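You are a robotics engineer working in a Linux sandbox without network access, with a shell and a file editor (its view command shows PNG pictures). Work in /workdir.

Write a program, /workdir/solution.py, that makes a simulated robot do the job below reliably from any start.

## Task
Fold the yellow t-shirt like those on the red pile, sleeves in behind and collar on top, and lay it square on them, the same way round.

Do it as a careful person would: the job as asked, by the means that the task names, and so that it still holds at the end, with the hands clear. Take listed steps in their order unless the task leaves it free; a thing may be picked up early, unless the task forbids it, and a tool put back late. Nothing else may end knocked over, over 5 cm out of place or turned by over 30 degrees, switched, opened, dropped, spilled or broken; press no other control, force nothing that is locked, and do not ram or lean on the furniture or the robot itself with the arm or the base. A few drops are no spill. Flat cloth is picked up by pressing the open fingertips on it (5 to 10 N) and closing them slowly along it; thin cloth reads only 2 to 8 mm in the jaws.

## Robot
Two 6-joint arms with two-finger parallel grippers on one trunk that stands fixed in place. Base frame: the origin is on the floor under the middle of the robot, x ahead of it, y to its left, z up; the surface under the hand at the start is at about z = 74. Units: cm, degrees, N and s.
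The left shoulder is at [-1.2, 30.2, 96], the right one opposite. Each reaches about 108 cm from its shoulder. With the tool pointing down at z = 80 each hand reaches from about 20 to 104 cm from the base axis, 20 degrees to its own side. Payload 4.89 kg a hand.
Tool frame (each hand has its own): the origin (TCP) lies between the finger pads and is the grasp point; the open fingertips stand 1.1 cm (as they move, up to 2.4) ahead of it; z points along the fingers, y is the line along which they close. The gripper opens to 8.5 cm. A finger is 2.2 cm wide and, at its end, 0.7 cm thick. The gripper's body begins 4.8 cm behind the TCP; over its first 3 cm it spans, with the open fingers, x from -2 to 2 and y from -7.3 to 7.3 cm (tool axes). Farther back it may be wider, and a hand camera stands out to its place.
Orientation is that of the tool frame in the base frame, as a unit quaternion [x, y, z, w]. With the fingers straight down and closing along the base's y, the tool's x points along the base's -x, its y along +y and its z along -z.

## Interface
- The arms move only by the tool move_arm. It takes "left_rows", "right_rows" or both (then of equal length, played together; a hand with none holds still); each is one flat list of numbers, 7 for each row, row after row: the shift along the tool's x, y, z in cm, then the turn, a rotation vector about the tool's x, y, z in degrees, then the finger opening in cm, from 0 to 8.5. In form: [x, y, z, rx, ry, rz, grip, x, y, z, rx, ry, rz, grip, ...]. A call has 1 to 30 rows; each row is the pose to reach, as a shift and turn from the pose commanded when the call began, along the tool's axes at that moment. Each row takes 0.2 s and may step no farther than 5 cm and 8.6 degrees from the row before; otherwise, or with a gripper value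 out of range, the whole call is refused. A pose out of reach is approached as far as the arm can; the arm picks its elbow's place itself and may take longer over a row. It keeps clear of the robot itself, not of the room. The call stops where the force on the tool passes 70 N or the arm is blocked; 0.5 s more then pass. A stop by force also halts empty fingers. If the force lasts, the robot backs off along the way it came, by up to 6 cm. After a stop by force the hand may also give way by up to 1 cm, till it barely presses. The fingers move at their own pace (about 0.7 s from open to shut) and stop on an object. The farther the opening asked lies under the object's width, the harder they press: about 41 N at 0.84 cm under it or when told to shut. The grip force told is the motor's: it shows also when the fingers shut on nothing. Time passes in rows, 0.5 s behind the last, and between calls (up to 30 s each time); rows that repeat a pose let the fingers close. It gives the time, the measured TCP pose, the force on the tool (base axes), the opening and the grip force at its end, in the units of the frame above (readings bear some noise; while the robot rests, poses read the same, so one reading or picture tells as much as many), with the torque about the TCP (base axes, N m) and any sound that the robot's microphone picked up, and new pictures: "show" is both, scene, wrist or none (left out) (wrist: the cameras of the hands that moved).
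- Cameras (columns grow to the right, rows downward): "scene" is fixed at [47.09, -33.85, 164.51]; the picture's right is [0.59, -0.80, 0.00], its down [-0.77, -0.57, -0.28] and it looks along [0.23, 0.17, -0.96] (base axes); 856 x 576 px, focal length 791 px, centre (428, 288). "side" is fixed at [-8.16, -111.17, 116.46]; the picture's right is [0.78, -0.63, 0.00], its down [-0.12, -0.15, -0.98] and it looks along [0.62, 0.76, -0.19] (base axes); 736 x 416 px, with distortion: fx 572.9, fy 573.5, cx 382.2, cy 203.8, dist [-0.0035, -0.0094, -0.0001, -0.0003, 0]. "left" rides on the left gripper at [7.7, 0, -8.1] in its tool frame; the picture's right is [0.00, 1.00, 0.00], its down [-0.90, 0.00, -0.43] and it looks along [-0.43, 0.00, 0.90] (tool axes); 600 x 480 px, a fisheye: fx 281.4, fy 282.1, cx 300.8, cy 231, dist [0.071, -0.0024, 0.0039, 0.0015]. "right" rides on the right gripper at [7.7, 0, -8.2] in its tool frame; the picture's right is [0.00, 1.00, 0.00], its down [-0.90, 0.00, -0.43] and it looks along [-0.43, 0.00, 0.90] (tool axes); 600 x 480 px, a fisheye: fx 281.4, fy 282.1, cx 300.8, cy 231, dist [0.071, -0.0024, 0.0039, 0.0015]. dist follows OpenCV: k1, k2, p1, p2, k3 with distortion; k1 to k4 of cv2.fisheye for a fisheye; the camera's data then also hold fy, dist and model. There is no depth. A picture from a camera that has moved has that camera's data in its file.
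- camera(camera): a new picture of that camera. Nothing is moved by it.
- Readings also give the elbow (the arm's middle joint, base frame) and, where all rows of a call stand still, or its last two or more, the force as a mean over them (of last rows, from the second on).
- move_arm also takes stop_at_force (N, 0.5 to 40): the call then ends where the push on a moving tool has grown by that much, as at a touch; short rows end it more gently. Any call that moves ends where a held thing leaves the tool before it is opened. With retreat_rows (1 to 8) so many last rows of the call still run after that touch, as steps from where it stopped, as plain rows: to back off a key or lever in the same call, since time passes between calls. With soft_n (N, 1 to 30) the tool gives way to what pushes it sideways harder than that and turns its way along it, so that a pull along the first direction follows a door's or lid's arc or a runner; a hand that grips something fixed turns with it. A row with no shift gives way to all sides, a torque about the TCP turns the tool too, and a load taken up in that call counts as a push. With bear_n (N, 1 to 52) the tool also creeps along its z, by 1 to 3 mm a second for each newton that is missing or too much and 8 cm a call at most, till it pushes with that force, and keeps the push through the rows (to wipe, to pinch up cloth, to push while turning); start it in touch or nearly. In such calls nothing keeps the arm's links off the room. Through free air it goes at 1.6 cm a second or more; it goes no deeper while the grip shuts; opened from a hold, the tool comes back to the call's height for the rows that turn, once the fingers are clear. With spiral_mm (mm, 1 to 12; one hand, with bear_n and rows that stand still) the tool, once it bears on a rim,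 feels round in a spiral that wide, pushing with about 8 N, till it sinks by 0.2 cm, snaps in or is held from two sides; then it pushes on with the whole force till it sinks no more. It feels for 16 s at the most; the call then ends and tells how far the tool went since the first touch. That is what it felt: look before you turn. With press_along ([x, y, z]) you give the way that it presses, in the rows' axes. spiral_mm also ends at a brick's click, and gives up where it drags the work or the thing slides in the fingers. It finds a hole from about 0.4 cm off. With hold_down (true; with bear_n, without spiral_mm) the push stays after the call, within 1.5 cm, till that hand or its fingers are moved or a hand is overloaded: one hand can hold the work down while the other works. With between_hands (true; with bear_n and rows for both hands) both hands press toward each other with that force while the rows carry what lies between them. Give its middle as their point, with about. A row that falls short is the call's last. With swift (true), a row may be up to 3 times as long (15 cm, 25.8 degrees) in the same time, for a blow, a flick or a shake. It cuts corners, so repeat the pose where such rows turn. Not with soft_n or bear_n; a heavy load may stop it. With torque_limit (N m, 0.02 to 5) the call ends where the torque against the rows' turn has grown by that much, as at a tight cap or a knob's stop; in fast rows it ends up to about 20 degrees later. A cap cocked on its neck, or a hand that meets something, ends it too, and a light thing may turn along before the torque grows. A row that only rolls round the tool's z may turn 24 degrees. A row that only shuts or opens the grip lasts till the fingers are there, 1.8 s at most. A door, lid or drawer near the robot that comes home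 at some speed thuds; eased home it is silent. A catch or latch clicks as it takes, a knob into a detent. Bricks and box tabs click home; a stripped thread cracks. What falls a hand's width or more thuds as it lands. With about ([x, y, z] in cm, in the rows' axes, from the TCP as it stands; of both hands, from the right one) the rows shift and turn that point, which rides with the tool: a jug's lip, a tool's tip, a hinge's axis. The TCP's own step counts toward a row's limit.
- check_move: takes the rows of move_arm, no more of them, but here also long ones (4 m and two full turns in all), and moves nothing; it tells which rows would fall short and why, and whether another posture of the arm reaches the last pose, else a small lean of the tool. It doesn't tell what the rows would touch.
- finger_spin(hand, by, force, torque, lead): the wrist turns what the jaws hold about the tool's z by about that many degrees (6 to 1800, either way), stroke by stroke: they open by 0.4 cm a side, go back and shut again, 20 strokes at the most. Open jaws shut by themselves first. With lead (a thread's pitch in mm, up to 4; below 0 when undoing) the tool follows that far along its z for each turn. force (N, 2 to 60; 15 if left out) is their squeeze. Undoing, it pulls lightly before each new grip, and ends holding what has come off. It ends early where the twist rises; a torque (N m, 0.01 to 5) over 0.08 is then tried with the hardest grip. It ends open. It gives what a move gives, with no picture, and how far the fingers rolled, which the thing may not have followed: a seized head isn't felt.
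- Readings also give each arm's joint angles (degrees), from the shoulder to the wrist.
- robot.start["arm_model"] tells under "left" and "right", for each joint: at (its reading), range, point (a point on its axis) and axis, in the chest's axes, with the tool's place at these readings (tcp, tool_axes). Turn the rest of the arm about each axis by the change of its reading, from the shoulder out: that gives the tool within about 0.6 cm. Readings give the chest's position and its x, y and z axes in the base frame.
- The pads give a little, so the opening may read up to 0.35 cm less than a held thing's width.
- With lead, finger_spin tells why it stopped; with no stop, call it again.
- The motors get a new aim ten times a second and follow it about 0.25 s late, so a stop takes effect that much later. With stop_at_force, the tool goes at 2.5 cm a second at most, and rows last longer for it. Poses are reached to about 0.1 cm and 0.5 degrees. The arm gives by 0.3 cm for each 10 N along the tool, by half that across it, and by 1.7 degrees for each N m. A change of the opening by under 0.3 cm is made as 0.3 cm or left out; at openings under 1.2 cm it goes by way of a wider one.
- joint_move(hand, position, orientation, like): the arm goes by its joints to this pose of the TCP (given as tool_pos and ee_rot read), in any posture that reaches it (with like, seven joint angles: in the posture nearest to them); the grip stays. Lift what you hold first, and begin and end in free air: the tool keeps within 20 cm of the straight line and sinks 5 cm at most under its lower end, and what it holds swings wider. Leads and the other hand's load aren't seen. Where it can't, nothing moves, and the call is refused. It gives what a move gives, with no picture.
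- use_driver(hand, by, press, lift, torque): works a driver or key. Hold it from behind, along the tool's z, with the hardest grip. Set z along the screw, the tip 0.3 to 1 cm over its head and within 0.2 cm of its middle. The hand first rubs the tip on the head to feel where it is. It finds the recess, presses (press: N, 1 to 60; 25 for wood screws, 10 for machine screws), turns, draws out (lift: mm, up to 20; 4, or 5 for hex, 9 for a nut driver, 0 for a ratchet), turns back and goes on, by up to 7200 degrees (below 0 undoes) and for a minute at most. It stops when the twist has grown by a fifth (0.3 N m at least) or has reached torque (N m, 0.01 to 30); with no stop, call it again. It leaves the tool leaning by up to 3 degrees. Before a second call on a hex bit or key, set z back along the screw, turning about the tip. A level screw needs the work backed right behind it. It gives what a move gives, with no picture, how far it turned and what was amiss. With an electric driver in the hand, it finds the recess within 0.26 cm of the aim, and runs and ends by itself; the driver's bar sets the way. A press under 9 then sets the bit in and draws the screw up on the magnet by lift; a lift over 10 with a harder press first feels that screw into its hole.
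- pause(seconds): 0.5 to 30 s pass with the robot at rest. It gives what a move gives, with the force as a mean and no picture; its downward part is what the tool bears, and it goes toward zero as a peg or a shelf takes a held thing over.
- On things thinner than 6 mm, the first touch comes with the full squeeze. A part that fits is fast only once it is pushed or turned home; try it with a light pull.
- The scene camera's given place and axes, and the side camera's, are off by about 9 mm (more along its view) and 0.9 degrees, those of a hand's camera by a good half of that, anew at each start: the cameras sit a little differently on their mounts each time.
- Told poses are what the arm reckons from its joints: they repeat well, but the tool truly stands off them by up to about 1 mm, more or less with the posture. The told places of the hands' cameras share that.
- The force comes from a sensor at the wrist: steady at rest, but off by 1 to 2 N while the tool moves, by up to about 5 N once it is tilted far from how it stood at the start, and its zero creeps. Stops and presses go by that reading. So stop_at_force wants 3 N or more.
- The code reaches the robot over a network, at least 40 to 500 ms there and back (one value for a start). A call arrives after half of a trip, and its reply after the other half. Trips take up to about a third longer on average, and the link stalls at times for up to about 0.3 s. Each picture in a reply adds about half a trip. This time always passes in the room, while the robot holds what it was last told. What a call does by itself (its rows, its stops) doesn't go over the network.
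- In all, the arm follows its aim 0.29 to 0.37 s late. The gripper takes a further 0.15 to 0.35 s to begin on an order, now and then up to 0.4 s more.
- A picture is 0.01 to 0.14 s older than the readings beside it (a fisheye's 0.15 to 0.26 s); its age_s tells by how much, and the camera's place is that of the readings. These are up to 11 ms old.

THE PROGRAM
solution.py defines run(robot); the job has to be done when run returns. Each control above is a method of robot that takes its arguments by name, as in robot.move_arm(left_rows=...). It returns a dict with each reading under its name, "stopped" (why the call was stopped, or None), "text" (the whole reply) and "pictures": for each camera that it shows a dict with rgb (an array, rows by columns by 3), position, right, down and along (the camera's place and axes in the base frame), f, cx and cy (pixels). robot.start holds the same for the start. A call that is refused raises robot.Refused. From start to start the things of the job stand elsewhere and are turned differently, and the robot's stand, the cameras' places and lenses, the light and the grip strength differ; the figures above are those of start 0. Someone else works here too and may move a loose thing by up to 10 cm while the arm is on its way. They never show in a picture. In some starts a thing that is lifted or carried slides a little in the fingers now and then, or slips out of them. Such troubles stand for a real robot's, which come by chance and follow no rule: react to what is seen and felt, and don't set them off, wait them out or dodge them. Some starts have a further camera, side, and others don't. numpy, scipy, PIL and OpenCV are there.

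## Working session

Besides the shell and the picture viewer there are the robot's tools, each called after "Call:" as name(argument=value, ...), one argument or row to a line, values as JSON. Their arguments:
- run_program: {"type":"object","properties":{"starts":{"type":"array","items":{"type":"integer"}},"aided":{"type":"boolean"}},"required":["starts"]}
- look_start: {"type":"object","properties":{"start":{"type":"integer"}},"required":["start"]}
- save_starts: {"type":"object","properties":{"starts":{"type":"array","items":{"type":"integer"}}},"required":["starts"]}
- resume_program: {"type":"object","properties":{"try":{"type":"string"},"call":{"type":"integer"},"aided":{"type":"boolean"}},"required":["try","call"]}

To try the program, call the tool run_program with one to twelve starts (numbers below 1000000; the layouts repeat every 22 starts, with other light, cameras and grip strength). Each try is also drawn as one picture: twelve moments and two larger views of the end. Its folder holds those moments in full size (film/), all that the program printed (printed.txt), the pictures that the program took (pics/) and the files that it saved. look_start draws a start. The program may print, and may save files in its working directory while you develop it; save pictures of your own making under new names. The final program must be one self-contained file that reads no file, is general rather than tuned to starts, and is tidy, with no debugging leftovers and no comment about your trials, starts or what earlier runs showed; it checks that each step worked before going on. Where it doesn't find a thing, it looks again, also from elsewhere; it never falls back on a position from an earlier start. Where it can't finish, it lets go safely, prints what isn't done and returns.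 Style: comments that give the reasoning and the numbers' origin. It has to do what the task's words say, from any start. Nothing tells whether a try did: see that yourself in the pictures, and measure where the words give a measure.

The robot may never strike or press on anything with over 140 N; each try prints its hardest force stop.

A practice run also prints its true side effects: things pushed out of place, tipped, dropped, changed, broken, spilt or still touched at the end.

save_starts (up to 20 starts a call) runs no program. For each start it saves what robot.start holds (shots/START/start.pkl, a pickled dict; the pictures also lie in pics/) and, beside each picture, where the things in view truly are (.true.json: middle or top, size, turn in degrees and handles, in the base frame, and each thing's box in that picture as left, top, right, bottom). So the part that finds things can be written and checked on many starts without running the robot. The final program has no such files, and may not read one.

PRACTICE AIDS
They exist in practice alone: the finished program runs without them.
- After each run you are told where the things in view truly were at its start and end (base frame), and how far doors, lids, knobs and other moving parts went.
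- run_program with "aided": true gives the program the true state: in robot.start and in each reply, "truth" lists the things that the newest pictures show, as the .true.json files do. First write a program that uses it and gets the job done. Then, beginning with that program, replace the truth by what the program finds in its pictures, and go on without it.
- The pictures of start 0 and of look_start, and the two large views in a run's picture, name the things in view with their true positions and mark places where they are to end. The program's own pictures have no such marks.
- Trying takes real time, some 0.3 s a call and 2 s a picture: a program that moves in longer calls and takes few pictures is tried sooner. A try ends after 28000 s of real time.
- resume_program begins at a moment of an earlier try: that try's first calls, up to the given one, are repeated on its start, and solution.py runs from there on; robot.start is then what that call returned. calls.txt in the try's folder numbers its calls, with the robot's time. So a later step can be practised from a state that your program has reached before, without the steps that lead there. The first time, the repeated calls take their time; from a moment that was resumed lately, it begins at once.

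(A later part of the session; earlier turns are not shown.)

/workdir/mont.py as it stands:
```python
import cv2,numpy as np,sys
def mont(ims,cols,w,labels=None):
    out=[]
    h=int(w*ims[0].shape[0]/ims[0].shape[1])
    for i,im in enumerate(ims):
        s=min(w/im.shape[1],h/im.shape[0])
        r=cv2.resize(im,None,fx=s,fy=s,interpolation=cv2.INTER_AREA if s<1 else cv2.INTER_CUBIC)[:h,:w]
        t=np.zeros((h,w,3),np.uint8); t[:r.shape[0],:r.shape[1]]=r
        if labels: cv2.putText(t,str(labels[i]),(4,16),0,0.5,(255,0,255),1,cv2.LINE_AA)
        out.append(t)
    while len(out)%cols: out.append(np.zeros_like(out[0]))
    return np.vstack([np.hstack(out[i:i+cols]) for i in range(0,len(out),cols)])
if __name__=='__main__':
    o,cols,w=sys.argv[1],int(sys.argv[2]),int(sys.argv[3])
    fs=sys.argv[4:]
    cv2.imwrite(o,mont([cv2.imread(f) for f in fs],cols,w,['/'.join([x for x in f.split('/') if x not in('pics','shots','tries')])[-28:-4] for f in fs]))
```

View /workdir/v/a.png

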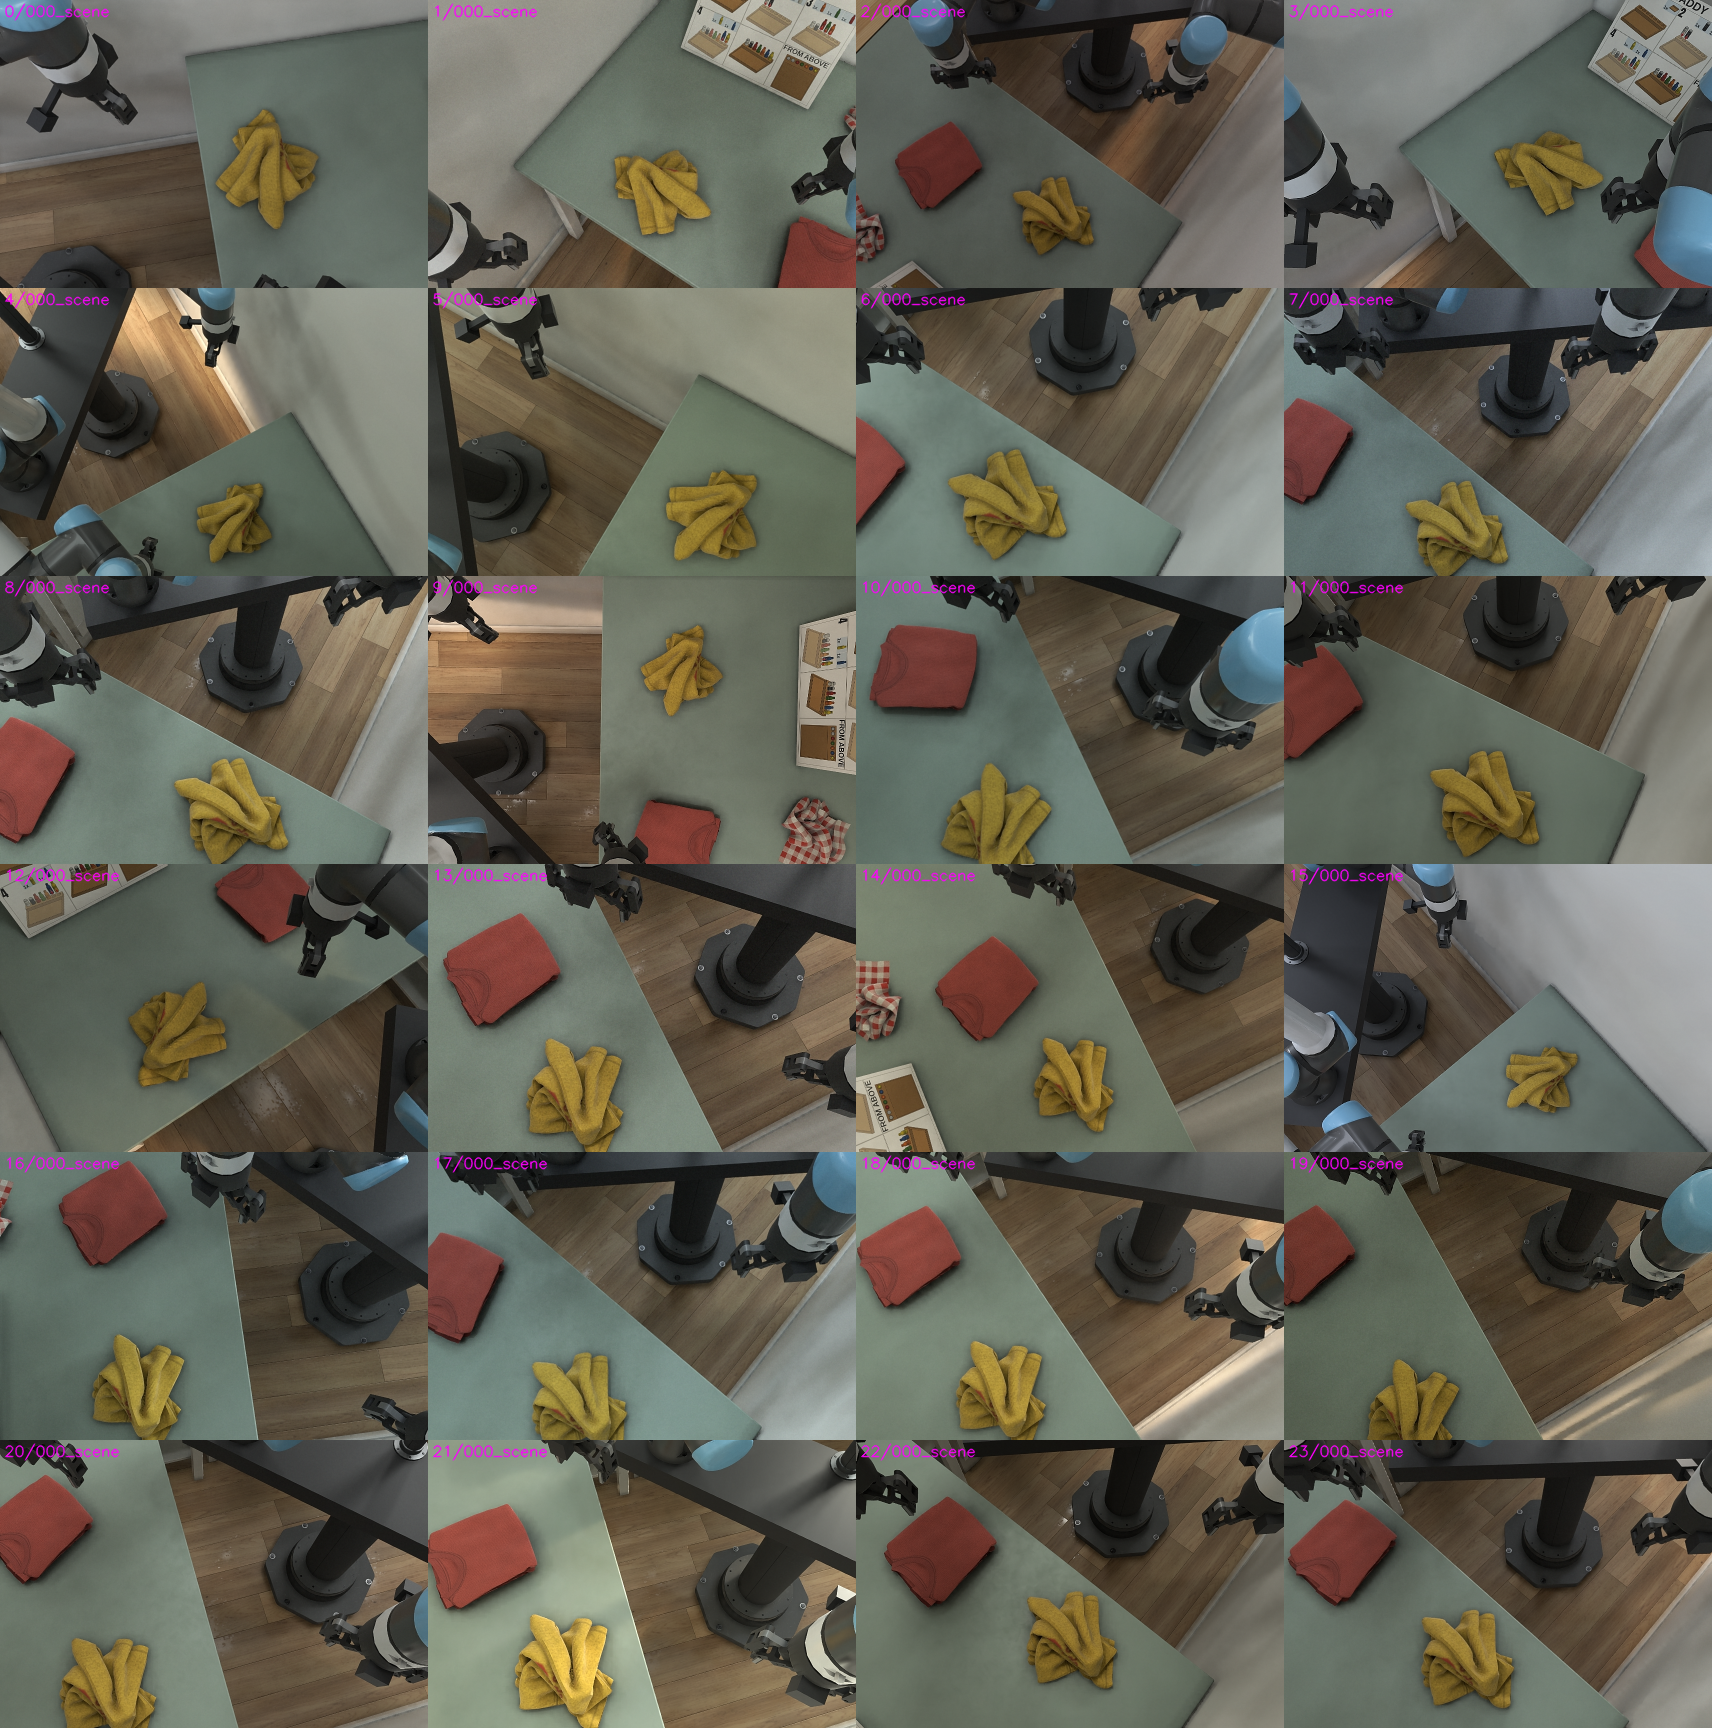

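View /workdir/v/b.png

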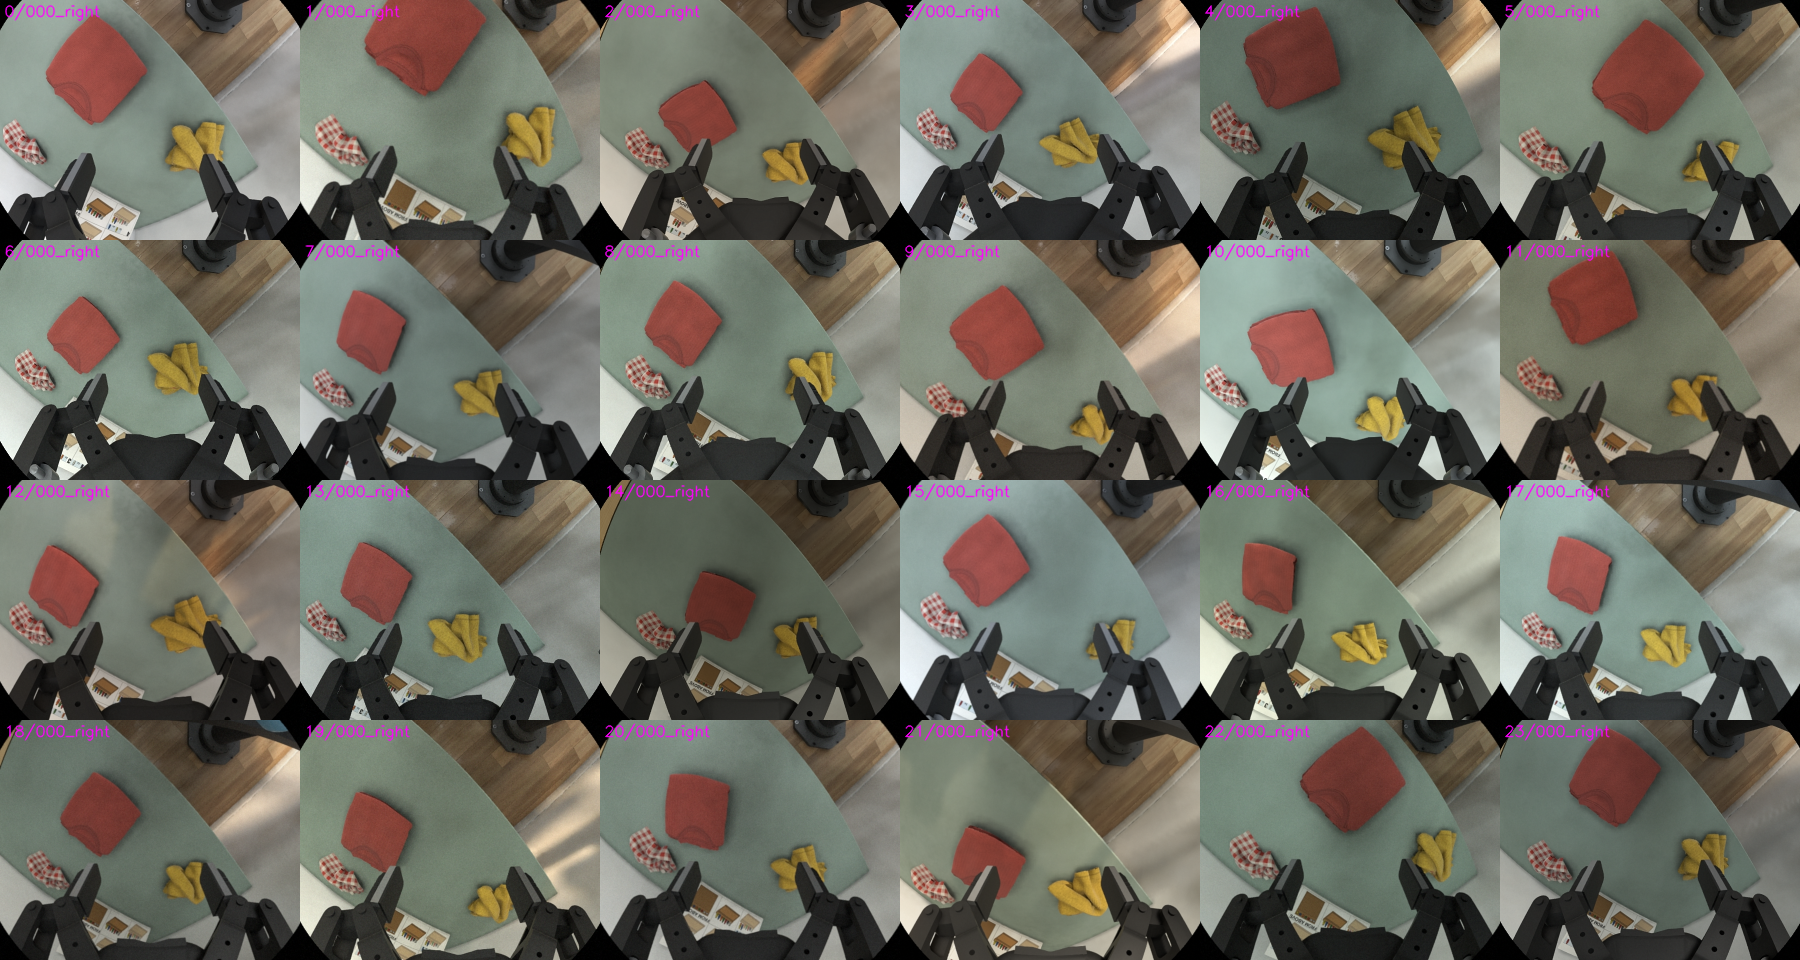

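```bash
cd /workdir; cat > lib.py <<'E'
import numpy as np, cv2, pickle, json
def project(cam,P):
    P=np.asarray(P,float); d=P-np.asarray(cam['position'])
    x=d@np.asarray(cam['right']); y=d@np.asarray(cam['down']); z=d@np.asarray(cam['along'])
    f=cam['f']; fy=cam.get('fy',f)
    if cam.get('model')=='fisheye':
        r=np.hypot(x,y)+1e-9; t=np.arctan2(r,z); k=cam['dist']
        td=t*(1+k[0]*t**2+k[1]*t**4+k[2]*t**6+k[3]*t**8)
        u=f*td*x/r+cam['cx']; v=fy*td*y/r+cam['cy']
        bad=t>1.3
    else:
        zz=np.maximum(z,1e-3); a=x/zz;b=y/zz
        if 'dist' in cam:
            k1,k2,p1,p2,k3=cam['dist']; r2=np.minimum(a*a+b*b,1.5); g=1+k1*r2+k2*r2**2+k3*r2**3
            a,b=a*g+2*p1*a*b+p2*(r2+2*a*a), b*g+p1*(r2+2*b*b)+2*p2*a*b
        u=f*a+cam['cx']; v=fy*b+cam['cy']; bad=z<=0
    return np.stack([np.where(bad,-1e4,u),np.where(bad,-1e4,v)],-1)
def top(cam,z=74,x0=-10,x1=150,y0=-140,y1=40,s=4):
    # image up = +x, image left = +y
    X,Y=np.meshgrid(x1-np.arange(int((x1-x0)*s))/s,y1-np.arange(int((y1-y0)*s))/s,indexing='ij')
    uv=project(cam,np.stack([X,Y,np.full_like(X,z)],-1)).astype(np.float32)
    return cv2.remap(cam['rgb'],uv[...,0],uv[...,1],cv2.INTER_LINEAR)
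def grid(im,x0=-10,x1=150,y0=-140,y1=40,s=4,step=20):
    im=im.copy()
    for x in range(-200,200,step):
        r=int((x1-x)*s); cv2.line(im,(0,r),(im.shape[1],r),(255,255,255),1); cv2.putText(im,str(x),(2,r-2),0,0.4,(0,255,255),1)
    for y in range(-200,200,step):
        c=int((y1-y)*s); cv2.line(im,(c,0),(c,im.shape[0]),(255,255,255),1); cv2.putText(im,str(y),(c+2,12),0,0.4,(0,255,255),1)
    return im
def shot(i): return pickle.load(open(f'/workdir/shots/{i}/start.pkl','rb'))
def loadcam(png):
    c=json.load(open(png[:-4]+'.json')); c['rgb']=cv2.imread(png)[...,::-1].copy(); return c
def save(f,rgb): cv2.imwrite(f,np.ascontiguousarray(rgb[...,::-1]))
E
python3 - <<'E'
from lib import *
from mont import mont
ims=[];lab=[]
for i in [0,2,9,12,14,19]:
    d=shot(i)
    for c in ['right','scene']:
        ims.append(grid(top(d['pictures'][c],s=3),s=3));lab.append(f'{i} {c}')
save('v/a.png',mont(ims,4,480,lab))
E
python3 mont.py v/c.png 4 450 $(for i in $(seq 0 23); do echo shots/$i/pics/000_side.png; done)
```

```text
(no output)
```

View /workdir/v/a.png

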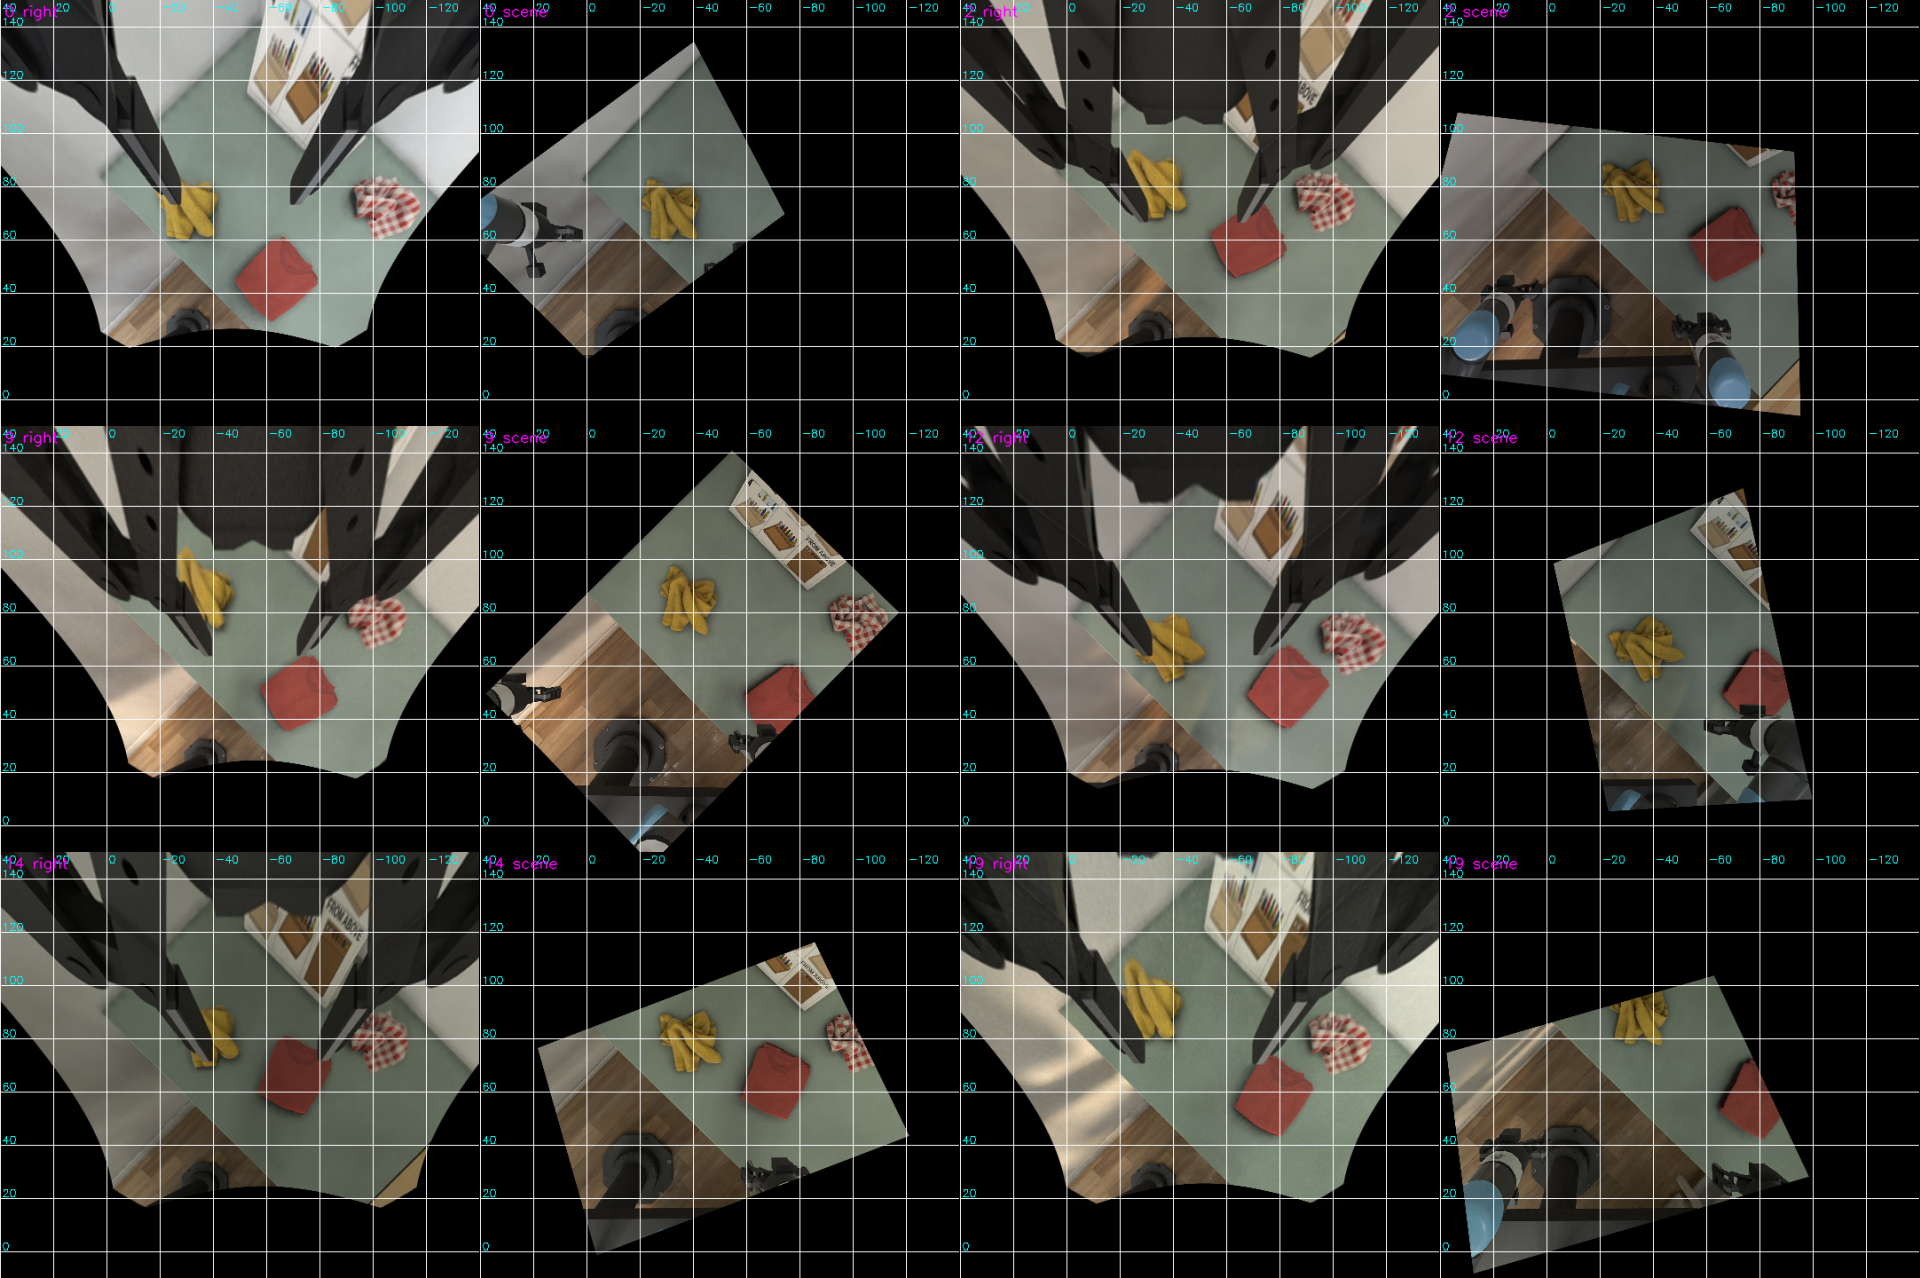

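View /workdir/v/c.png

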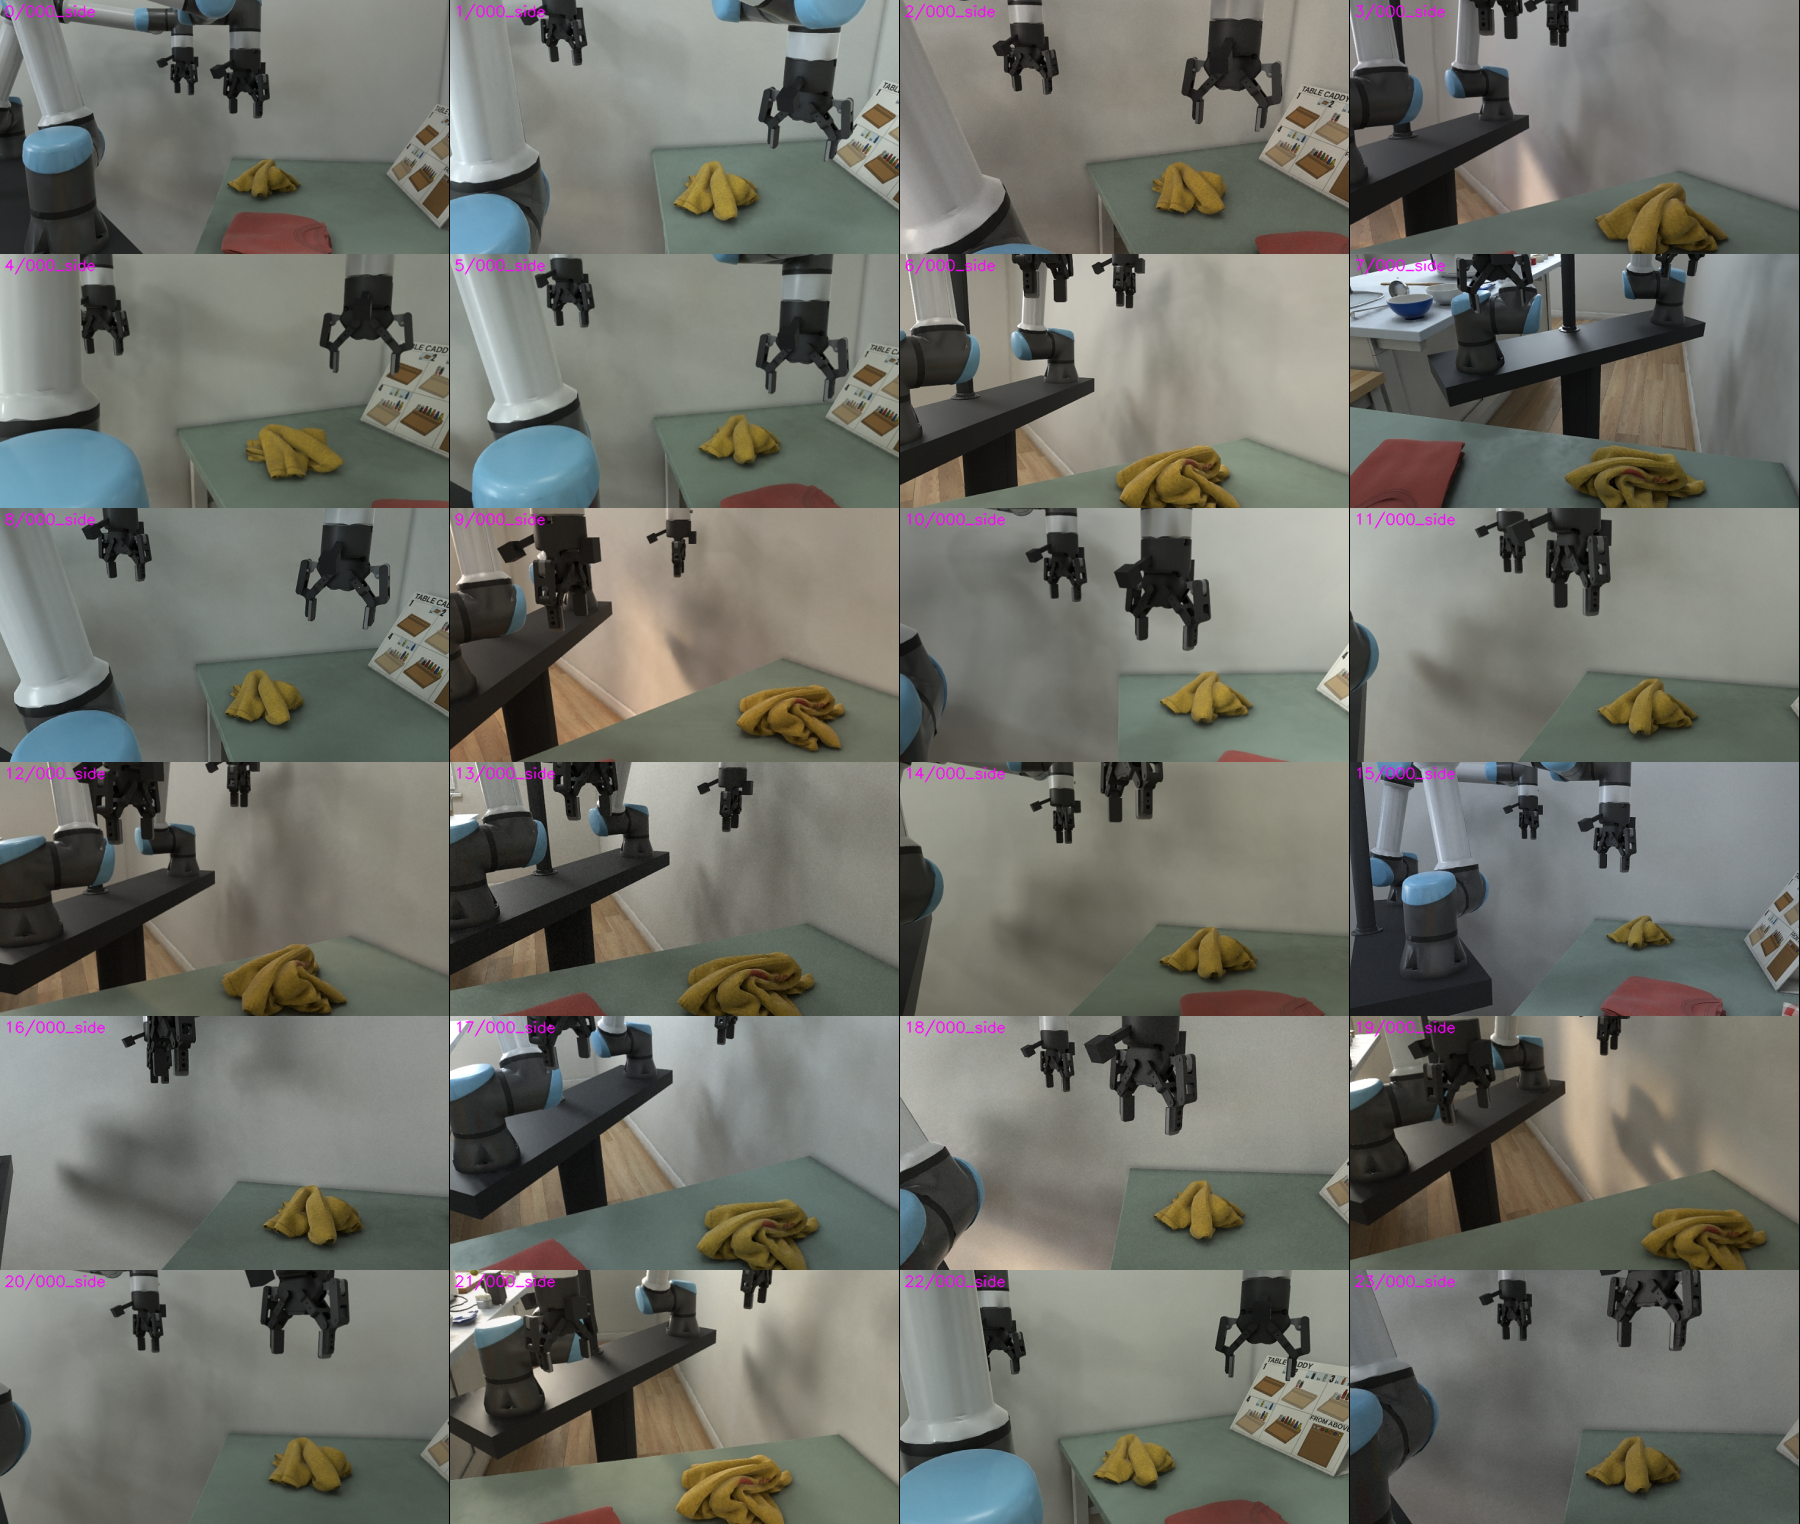

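```bash
cd /workdir; cat > xlib.py <<'E'
import numpy as np, cv2, pickle, json, time
from scipy.spatial.transform import Rotation as Rot
def project(cam,P):
    P=np.asarray(P,float); d=P-np.asarray(cam['position'])
    x=d@np.asarray(cam['right']); y=d@np.asarray(cam['down']); z=d@np.asarray(cam['along'])
    f=cam['f']; fy=cam.get('fy',f)
    if cam.get('model')=='fisheye':
        r=np.hypot(x,y)+1e-9; t=np.arctan2(r,z); k=cam['dist']
        td=t*(1+k[0]*t**2+k[1]*t**4+k[2]*t**6+k[3]*t**8)
        u=f*td*x/r+cam['cx']; v=fy*td*y/r+cam['cy']
        bad=t>1.3
    else:
        zz=np.maximum(z,1e-3); a=x/zz;b=y/zz
        u=f*a+cam['cx']; v=fy*b+cam['cy']; bad=z<=0
    return np.stack([np.where(bad,-1e4,u),np.where(bad,-1e4,v)],-1)
def down(yaw=0,tilt=0,az=0):
    """tool pointing down, turned by yaw about base z, then leaned by tilt so that the fingers point toward azimuth az"""
    R=Rot.from_euler('z',yaw,degrees=True)*Rot.from_quat([0,1,0,0])
    a=np.radians(az)
    return Rot.from_rotvec(np.radians(tilt)*np.array([np.sin(a),-np.cos(a),0]))*R
class Bot:
    def __init__(s,robot):
        s.r=robot; s.s=robot.start; s.grip={h:min(8.5,s.s[h+'_grip_width']) if s.s[h+'_grip_width']>1.5 else 0.0 for h in('left','right')}; s.t0=time.time()
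    def pose(s,h): return np.array(s.s[h+'_tool_pos'],float),Rot.from_quat(s.s[h+'_ee_rot'])
    def rep(s,tag,hs):
        print(tag,'t=%.1f'%s.s['time_s'],'rt=%.0f'%(time.time()-s.t0),s.s['stopped'],*[f"{h} {s.s[h+'_tool_pos']} F{s.s[h+'_ft_force']} w{s.s[h+'_grip_width']} q{s.s[h+'_joint angles']}" for h in hs])
        for t in s.s.get('truth',[]) or []:
            if 'yellow' in t['name']: print('   ',{k:v for k,v in t.items() if k not in('box','name')})
    def go(s,left=None,right=None,step=4.5,rstep=8.0,hold=0,**kw):
        """each hand: list of waypoints (pos, R, grip) ; None entries keep the value"""
        W={h:w if isinstance(w,list) else [w] for h,w in(('left',left),('right',right)) if w is not None}
        n=max(len(w) for w in W.values())
        cur={h:(*s.pose(h),s.grip[h]) for h in W}; path={h:[] for h in W}
        for i in range(n):
            nx={}
            for h in W:
                w=tuple(W[h][min(i,len(W[h])-1)])+(None,None)
                nx[h]=(cur[h][0] if w[0] is None else np.array(w[0],float),cur[h][1] if w[1] is None else w[1],cur[h][2] if w[2] is None else w[2])
            k=max(max(np.linalg.norm(nx[h][0]-cur[h][0])/step,np.degrees((nx[h][1]*cur[h][1].inv()).magnitude())/rstep) for h in W)
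            k=max(1,int(np.ceil(k)))
            for h in W:
                rv=(nx[h][1]*cur[h][1].inv()).as_rotvec()
                for j in range(1,k+1):
                    a=j/k; path[h].append((cur[h][0]*(1-a)+nx[h][0]*a,Rot.from_rotvec(rv*a)*cur[h][1],nx[h][2]))
            cur=nx
        for h in W: path[h]+= [path[h][-1]]*hold
        s.play(path,**kw)
    def play(s,path,**kw):
        N=len(next(iter(path.values())))
        show=kw.pop('show',None)
        for a in range(0,N,30):
            args=dict(kw)
            for h in path:
                p,R=s.pose(h); rows=[]
                for q,Q,g in path[h][a:a+30]:
                    rows+=[*R.inv().apply(q-p),*np.degrees((R.inv()*Q).as_rotvec()),g]
                    s.grip[h]=g
                args[h+'_rows']=[round(float(x),3) for x in rows]
            if show and a+30>=N: args['show']=show
            s.s=s.r.move_arm(**args); s.rep('move',path)
            if s.s['stopped']: print(s.s['text']); break
    def cam(s,c):
        r=s.r.camera(camera=c)
        for t in r.get('truth',[]) or []:
            if 'yellow' in t['name']: print('   ',c,{k:v for k,v in t.items() if k not in('box','name')})
        return r['pictures'][c]
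E
cat > solution.py <<'E'
import sys; sys.path.insert(0,'/workdir')
from xlib import *
def run(robot):
    b=Bot(robot)
    b.go(right=((60,-45,135),down(-45)),show='wrist')
    print(b.s['text'])
    b.go(right=((35,-80,135),down(-45)),show='wrist')
    b.go(right=((35,-80,135),down(-45,30,-45)),show='wrist')
    b.go(right=((70,-32,95),down(0)),show='wrist')
    b.go(right=((70,-32,80),down(0)))
    b.go(right=((70,-32,75),down(0)),stop_at_force=5,show='both')
    b.go(right=(None,None,0),hold=4,show='both')
    b.go(right=((70,-32,100),None,0),show='both')
    b.cam('side')
    b.go(right=((60,-35,140),None,0),show='both')
    b.go(left=((35,0,115),down(0,80,-55)),show='wrist')
    b.cam('side')
E
```

```text
(no output)
```

Call:
run_program(
  starts=[0],
  aided=true,
)

```text
start 0: the program ran to its end; ended at 34 s after 12 calls; force stops 0; side effects: tee is still touched; picture: runs/003_start0/film.png
truly, at the start (base frame, cm): yellow t-shirt middle [69.9, -32.2, 76.6], its own corners (two of the hem, then the upper outer ends) [[64.9, -28.9, 74.6], [70.3, -28.5, 74.2], [67.7, -34.9, 74.1], [82.0, -24.0, 74.7]], the middle of its top edge [75.3, -33.4, 74.2], 20% lying open; folded red t-shirt middle [45.0, -61.6, 77.1], turned -137.0 degrees; folded red t-shirt middle [44.9, -63.0, 75.0], turned -140.0 degrees
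truly, at the end (base frame, cm): yellow t-shirt middle [59.7, -34.9, 136.2], its own corners (two of the hem, then the upper outer ends) [[54.8, -33.2, 135.6], [59.8, -34.5, 134.8], [58.0, -33.9, 134.4], [69.4, -28.6, 130.4]], the middle of its top edge [65.9, -35.2, 136.1], 14% lying open
], [-0.0001, 0.0, 1.0]]
stopped in row 2 (right hand): the force on the tool changed by as much as was asked; the commanded pose now lies on the row's line, as far along as the tool got
move t=22.5 rt=105 None right [70.19, -32.01, 77.72] F[1.0, -0.4, 19.7] w1.36 q[-3.0, 37.5, 0.0, 98.0, 136.1, 90.1, -3.2]
    {'centre': [69.9, -31.9, 75.9], 'corners': [[79.5, -22.1, 74.8], [62.6, -22.8, 74.5], [59.6, -39.6, 77.1], [78.1, -39.6, 75.1]], 'top_z': 82.1, 'own_corners': [[65.1, -29.1, 74.6], [70.1, -31.0, 74.1], [67.9, -33.0, 74.0], [80.4, -23.0, 74.8]], 'lies_open': 0.17, 'neck': [76.3, -32.7, 74.2]}
move t=25.0 rt=145 None right [69.98, -32.0, 98.98] F[-0.2, -0.1, -0.5] w1.27 q[-3.1, 22.2, 0.0, 85.8, 108.1, 89.9, -3.2]
    {'centre': [69.6, -31.9, 95.1], 'corners': [[79.3, -25.7, 89.3], [61.1, -25.0, 95.7], [60.5, -40.2, 97.1], [79.2, -36.3, 92.6]], 'top_z': 103.3, 'own_corners': [[64.8, -30.2, 94.5], [69.8, -31.5, 93.7], [67.9, -30.9, 93.4], [79.3, -25.7, 89.3]], 'lies_open': 0.13, 'neck': [75.8, -32.2, 95.0]}
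    side {'centre': [69.6, -31.9, 95.2], 'corners': [[79.4, -25.6, 89.4], [61.1, -25.0, 95.7], [60.5, -40.1, 97.2], [79.2, -36.2, 92.6]], 'top_z': 103.4, 'own_corners': [[64.8, -30.2, 94.5], [69.8, -31.5, 93.8], [67.9, -30.9, 93.4], [79.4, -25.6, 89.4]], 'lies_open': 0.13, 'neck': [75.8, -32.2, 95.1]}
move t=29.2 rt=192 None right [60.0, -35.02, 140.09] F[0.1, -0.6, -0.8] w1.27 q[-6.9, 22.7, 0.0, 19.4, 42.2, 89.9, -7.0]
    {'centre': [59.6, -34.9, 136.2], 'corners': [[69.3, -28.6, 130.4], [51.2, -28.0, 136.7], [50.5, -43.1, 138.2], [69.1, -39.1, 133.5]], 'top_z': 144.4, 'own_corners': [[54.8, -33.2, 135.6], [59.8, -34.5, 134.8], [58.0, -33.9, 134.5], [69.3, -28.6, 130.4]], 'lies_open': 0.14, 'neck': [65.8, -35.1, 136.2]}
move t=33.0 rt=231 None left [34.94, 0.01, 114.98] F[-0.6, -2.3, -1.8] w8.53 q[26.3, -6.6, 0.0, 144.0, 215.9, 61.7, 49.6]
    {'centre': [59.7, -34.9, 136.2], 'corners': [[69.3, -28.6, 130.4], [51.2, -28.0, 136.7], [50.5, -43.1, 138.2], [69.1, -39.1, 133.5]], 'top_z': 144.4, 'own_corners': [[54.8, -33.2, 135.6], [59.8, -34.5, 134.8], [58.0, -33.9, 134.4], [69.3, -28.6, 130.4]], 'lies_open': 0.14, 'neck': [65.9, -35.1, 136.1]}
    side {'centre': [59.7, -34.9, 136.2], 'corners': [[69.4, -28.6, 130.4], [51.2, -28.0, 136.7], [50.5, -43.2, 138.2], [69.1, -39.1, 133.5]], 'top_z': 144.4, 'own_corners': [[54.8, -33.2, 135.6], [59.8, -34.5, 134.8], [58.0, -33.9, 134.4], [69.4, -28.6, 130.4]], 'lies_open': 0.14, 'neck': [65.9, -35.2, 136.1]}
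```

```bash
cd /workdir; ls -R runs/003_start0; cat runs/003_start0/calls.txt; grep -v centre runs/003_start0/printed.txt | cut -c1-220
```

```text
runs/003_start0:
calls.txt
film
film.png
pics
printed.txt
solution.py

runs/003_start0/film:
00_0s.png
01_6s.png
02_6s.png
03_13s.png
04_18s.png
05_18s.png
06_22s.png
07_22s.png
08_25s.png
09_29s.png
10_29s.png
11_34s.png

runs/003_start0/pics:
000_left.json
000_left.png
000_right.json
000_right.png
000_scene.json
000_scene.png
000_side.json
000_side.png
001_right.json
001_right.png
002_right.json
002_right.png
004_right.json
004_right.png
005_right.json
005_right.png
008_right.json
008_right.png
008_scene.json
008_scene.png
009_right.json
009_right.png
009_scene.json
009_scene.png
010_right.json
010_right.png
010_scene.json
010_scene.png
011_side.json
011_side.png
012_right.json
012_right.png
012_scene.json
012_scene.png
013_left.json
013_left.png
014_side.json
014_side.png
1 2.8 s move_arm
2 6.1 s move_arm
3 8.2 s move_arm
4 12.9 s move_arm
5 14.9 s move_arm
6 17.8 s move_arm
7 22.5 s move_arm
8 25.0 s move_arm
9 25.8 s camera
10 29.2 s move_arm
11 33.0 s move_arm
12 33.5 s camera
move t=2.8 rt=3 None right [59.97, -45.03, 134.97] F[-0.1, -0.5, -0.1] w8.53 q[-17.7, 13.3, 0.0, 42.8, 56.1, 89.8, 27.3]
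time_s: 2.8
left_tool_pos: [55.86, -4.39, 104.85]
left_ee_rot: [0.0, 1.0, 0.001, -0.001]
left_ft_force: [-0.1, -0.1, -0.1]
left_moment: [0.01, -0.01, -0.01]
left_grip_width: 8.53
left_grip_force: 0.0
left_joint angles: [31.6, 25.1, 0.0, 72.9, 97.8, 90.1, 31.6]
left_elbow: [21.01, 32.02, 134.5]
right_tool_pos: [59.97, -45.03, 134.97]
right_ee_rot: [0.382, 0.924, 0.001, 0.0]
right_ft_force: [-0.1, -0.5, -0.1]
right_moment: [0.06, -0.01, -0.01]
right_grip_width: 8.53
right_grip_force: 0.1
right_joint angles: [-17.7, 13.3, 0.0, 42.8, 56.1, 89.8, 27.3]
right_elbow: [15.6, -44.3, 137.38]
right joints allow a turn about the tool's z of: [140.0, -200.0]
chest position: [-0.01, 0.01, 96.0]
chest axes: [[1.0, 0.0001, 0.0], [-0.0001, 1.0, 0.0], [0.0, 0.0, 1.0]]
move t=6.1 rt=7 None right [34.91, -79.95, 135.11] F[-0.7, -0.4, 1.0] w8.53 q[-69.1, 3.7, 0.0, 54.0, 57.4, 89.8, -24.2]
move t=8.2 rt=10 None right [35.07, -80.0, 135.0] F[-0.3, 1.0, -0.5] w8.53 q[-76.9, -16.5, 0.0, 84.4, 94.2, 74.9, -28.5]
move t=12.9 rt=14 None right [70.15, -32.15, 94.88] F[0.1, 0.5, -0.1] w8.53 q[-3.1, 24.3, 0.0, 89.3, 113.8, 90.2, -3.0]
move t=14.9 rt=18 None right [69.98, -32.03, 80.06] F[0.6, -0.2, 1.4] w8.53 q[-3.1, 35.2, 0.0, 97.2, 132.1, 89.8, -3.0]
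move t=17.8 rt=41 stopped in row 2 (right hand): the force on the tool changed by as much as was asked; the commanded pose now lies on the row's line, as far along as the tool got right [70.03, -32.03, 76.9] F[-0.4, 0.0,
time_s: 17.8
left_tool_pos: [55.84, -4.39, 104.85]
left_ee_rot: [0.0, 1.0, 0.001, -0.001]
left_ft_force: [-0.2, 0.1, -0.1]
left_moment: [-0.01, -0.02, -0.02]
left_grip_width: 8.53
left_grip_force: 0.0
left_joint angles: [31.6, 25.1, 0.0, 72.9, 97.8, 90.0, 31.6]
left_elbow: [21.01, 32.02, 134.5]
right_tool_pos: [70.03, -32.03, 76.9]
right_ee_rot: [0.002, 1.0, -0.003, -0.001]
right_ft_force: [-0.4, 0.0, 3.6]
right_moment: [-0.11, 0.0, 0.0]
right_grip_width: 8.56
right_grip_force: 1.2
right_joint angles: [-2.9, 38.3, 0.0, 97.9, 136.0, 90.4, -2.7]
right_elbow: [32.3, -42.59, 129.4]
right joints allow a turn about the tool's z of: [170.0, -170.0]
chest position: [-0.02, 0.01, 96.0]
chest axes: [[1.0, 0.0, 0.0001], [0.0, 1.0, 0.0], [-0.0001, 0.0, 1.0]]
stopped in row 2 (right hand): the force on the tool changed by as much as was asked; the commanded pose now lies on the row's line, as far along as the tool got
move t=22.5 rt=105 None right [70.19, -32.01, 77.72] F[1.0, -0.4, 19.7] w1.36 q[-3.0, 37.5, 0.0, 98.0, 136.1, 90.1, -3.2]
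move t=25.0 rt=145 None right [69.98, -32.0, 98.98] F[-0.2, -0.1, -0.5] w1.27 q[-3.1, 22.2, 0.0, 85.8, 108.1, 89.9, -3.2]
move t=29.2 rt=192 None right [60.0, -35.02, 140.09] F[0.1, -0.6, -0.8] w1.27 q[-6.9, 22.7, 0.0, 19.4, 42.2, 89.9, -7.0]
move t=33.0 rt=231 None left [34.94, 0.01, 114.98] F[-0.6, -2.3, -1.8] w8.53 q[26.3, -6.6, 0.0, 144.0, 215.9, 61.7, 49.6]
```

View /workdir/runs/003_start0/film.png

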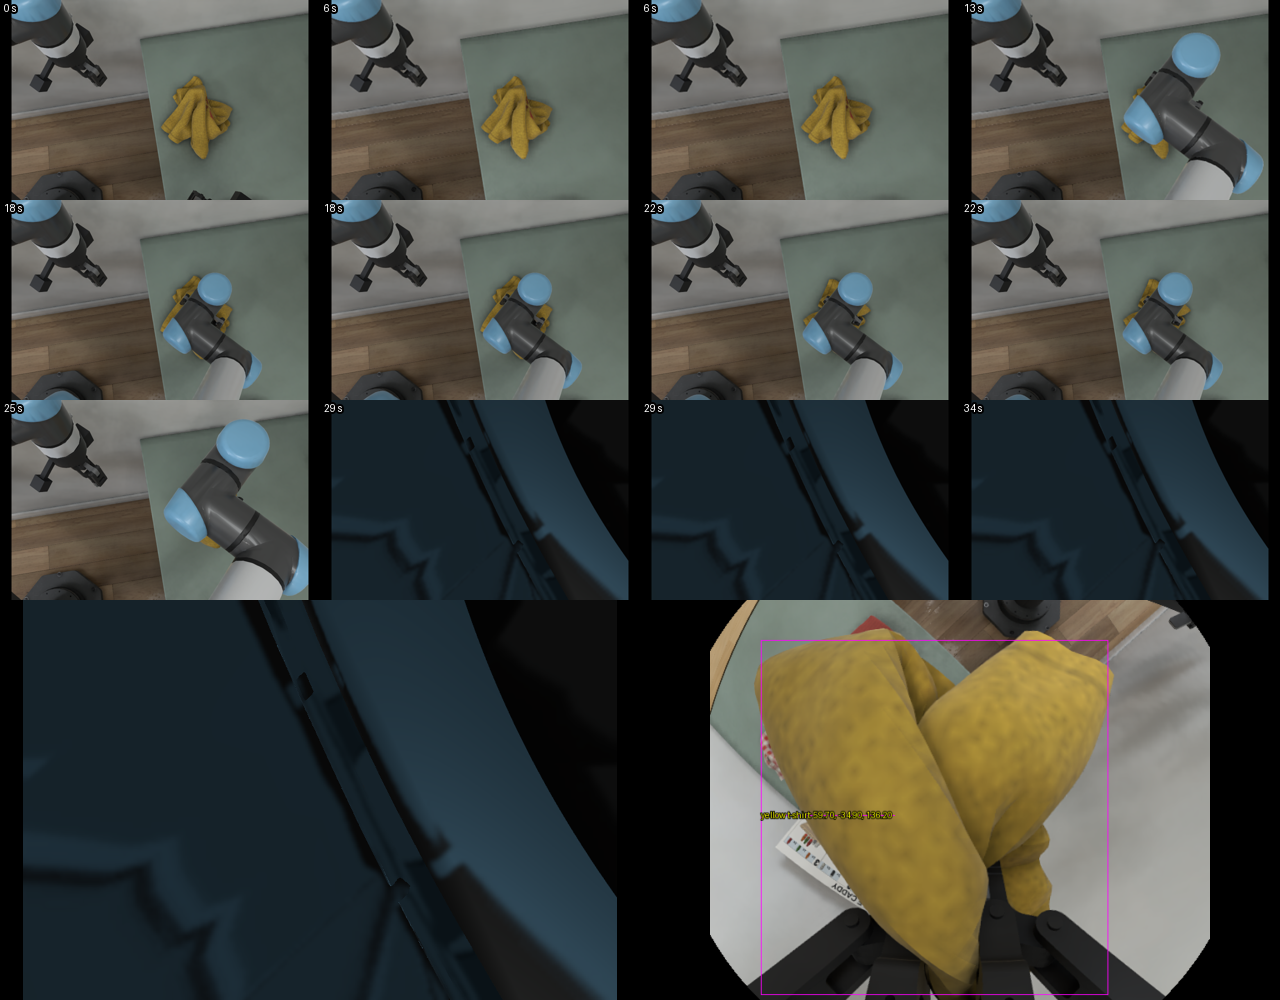

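```bash
cd /workdir; R=runs/003_start0/pics; python3 mont.py v/a.png 3 600 $R/001_right.png $R/002_right.png $R/004_right.png $R/005_right.png $R/011_side.png $R/013_left.png
```

```text
(no output)
```

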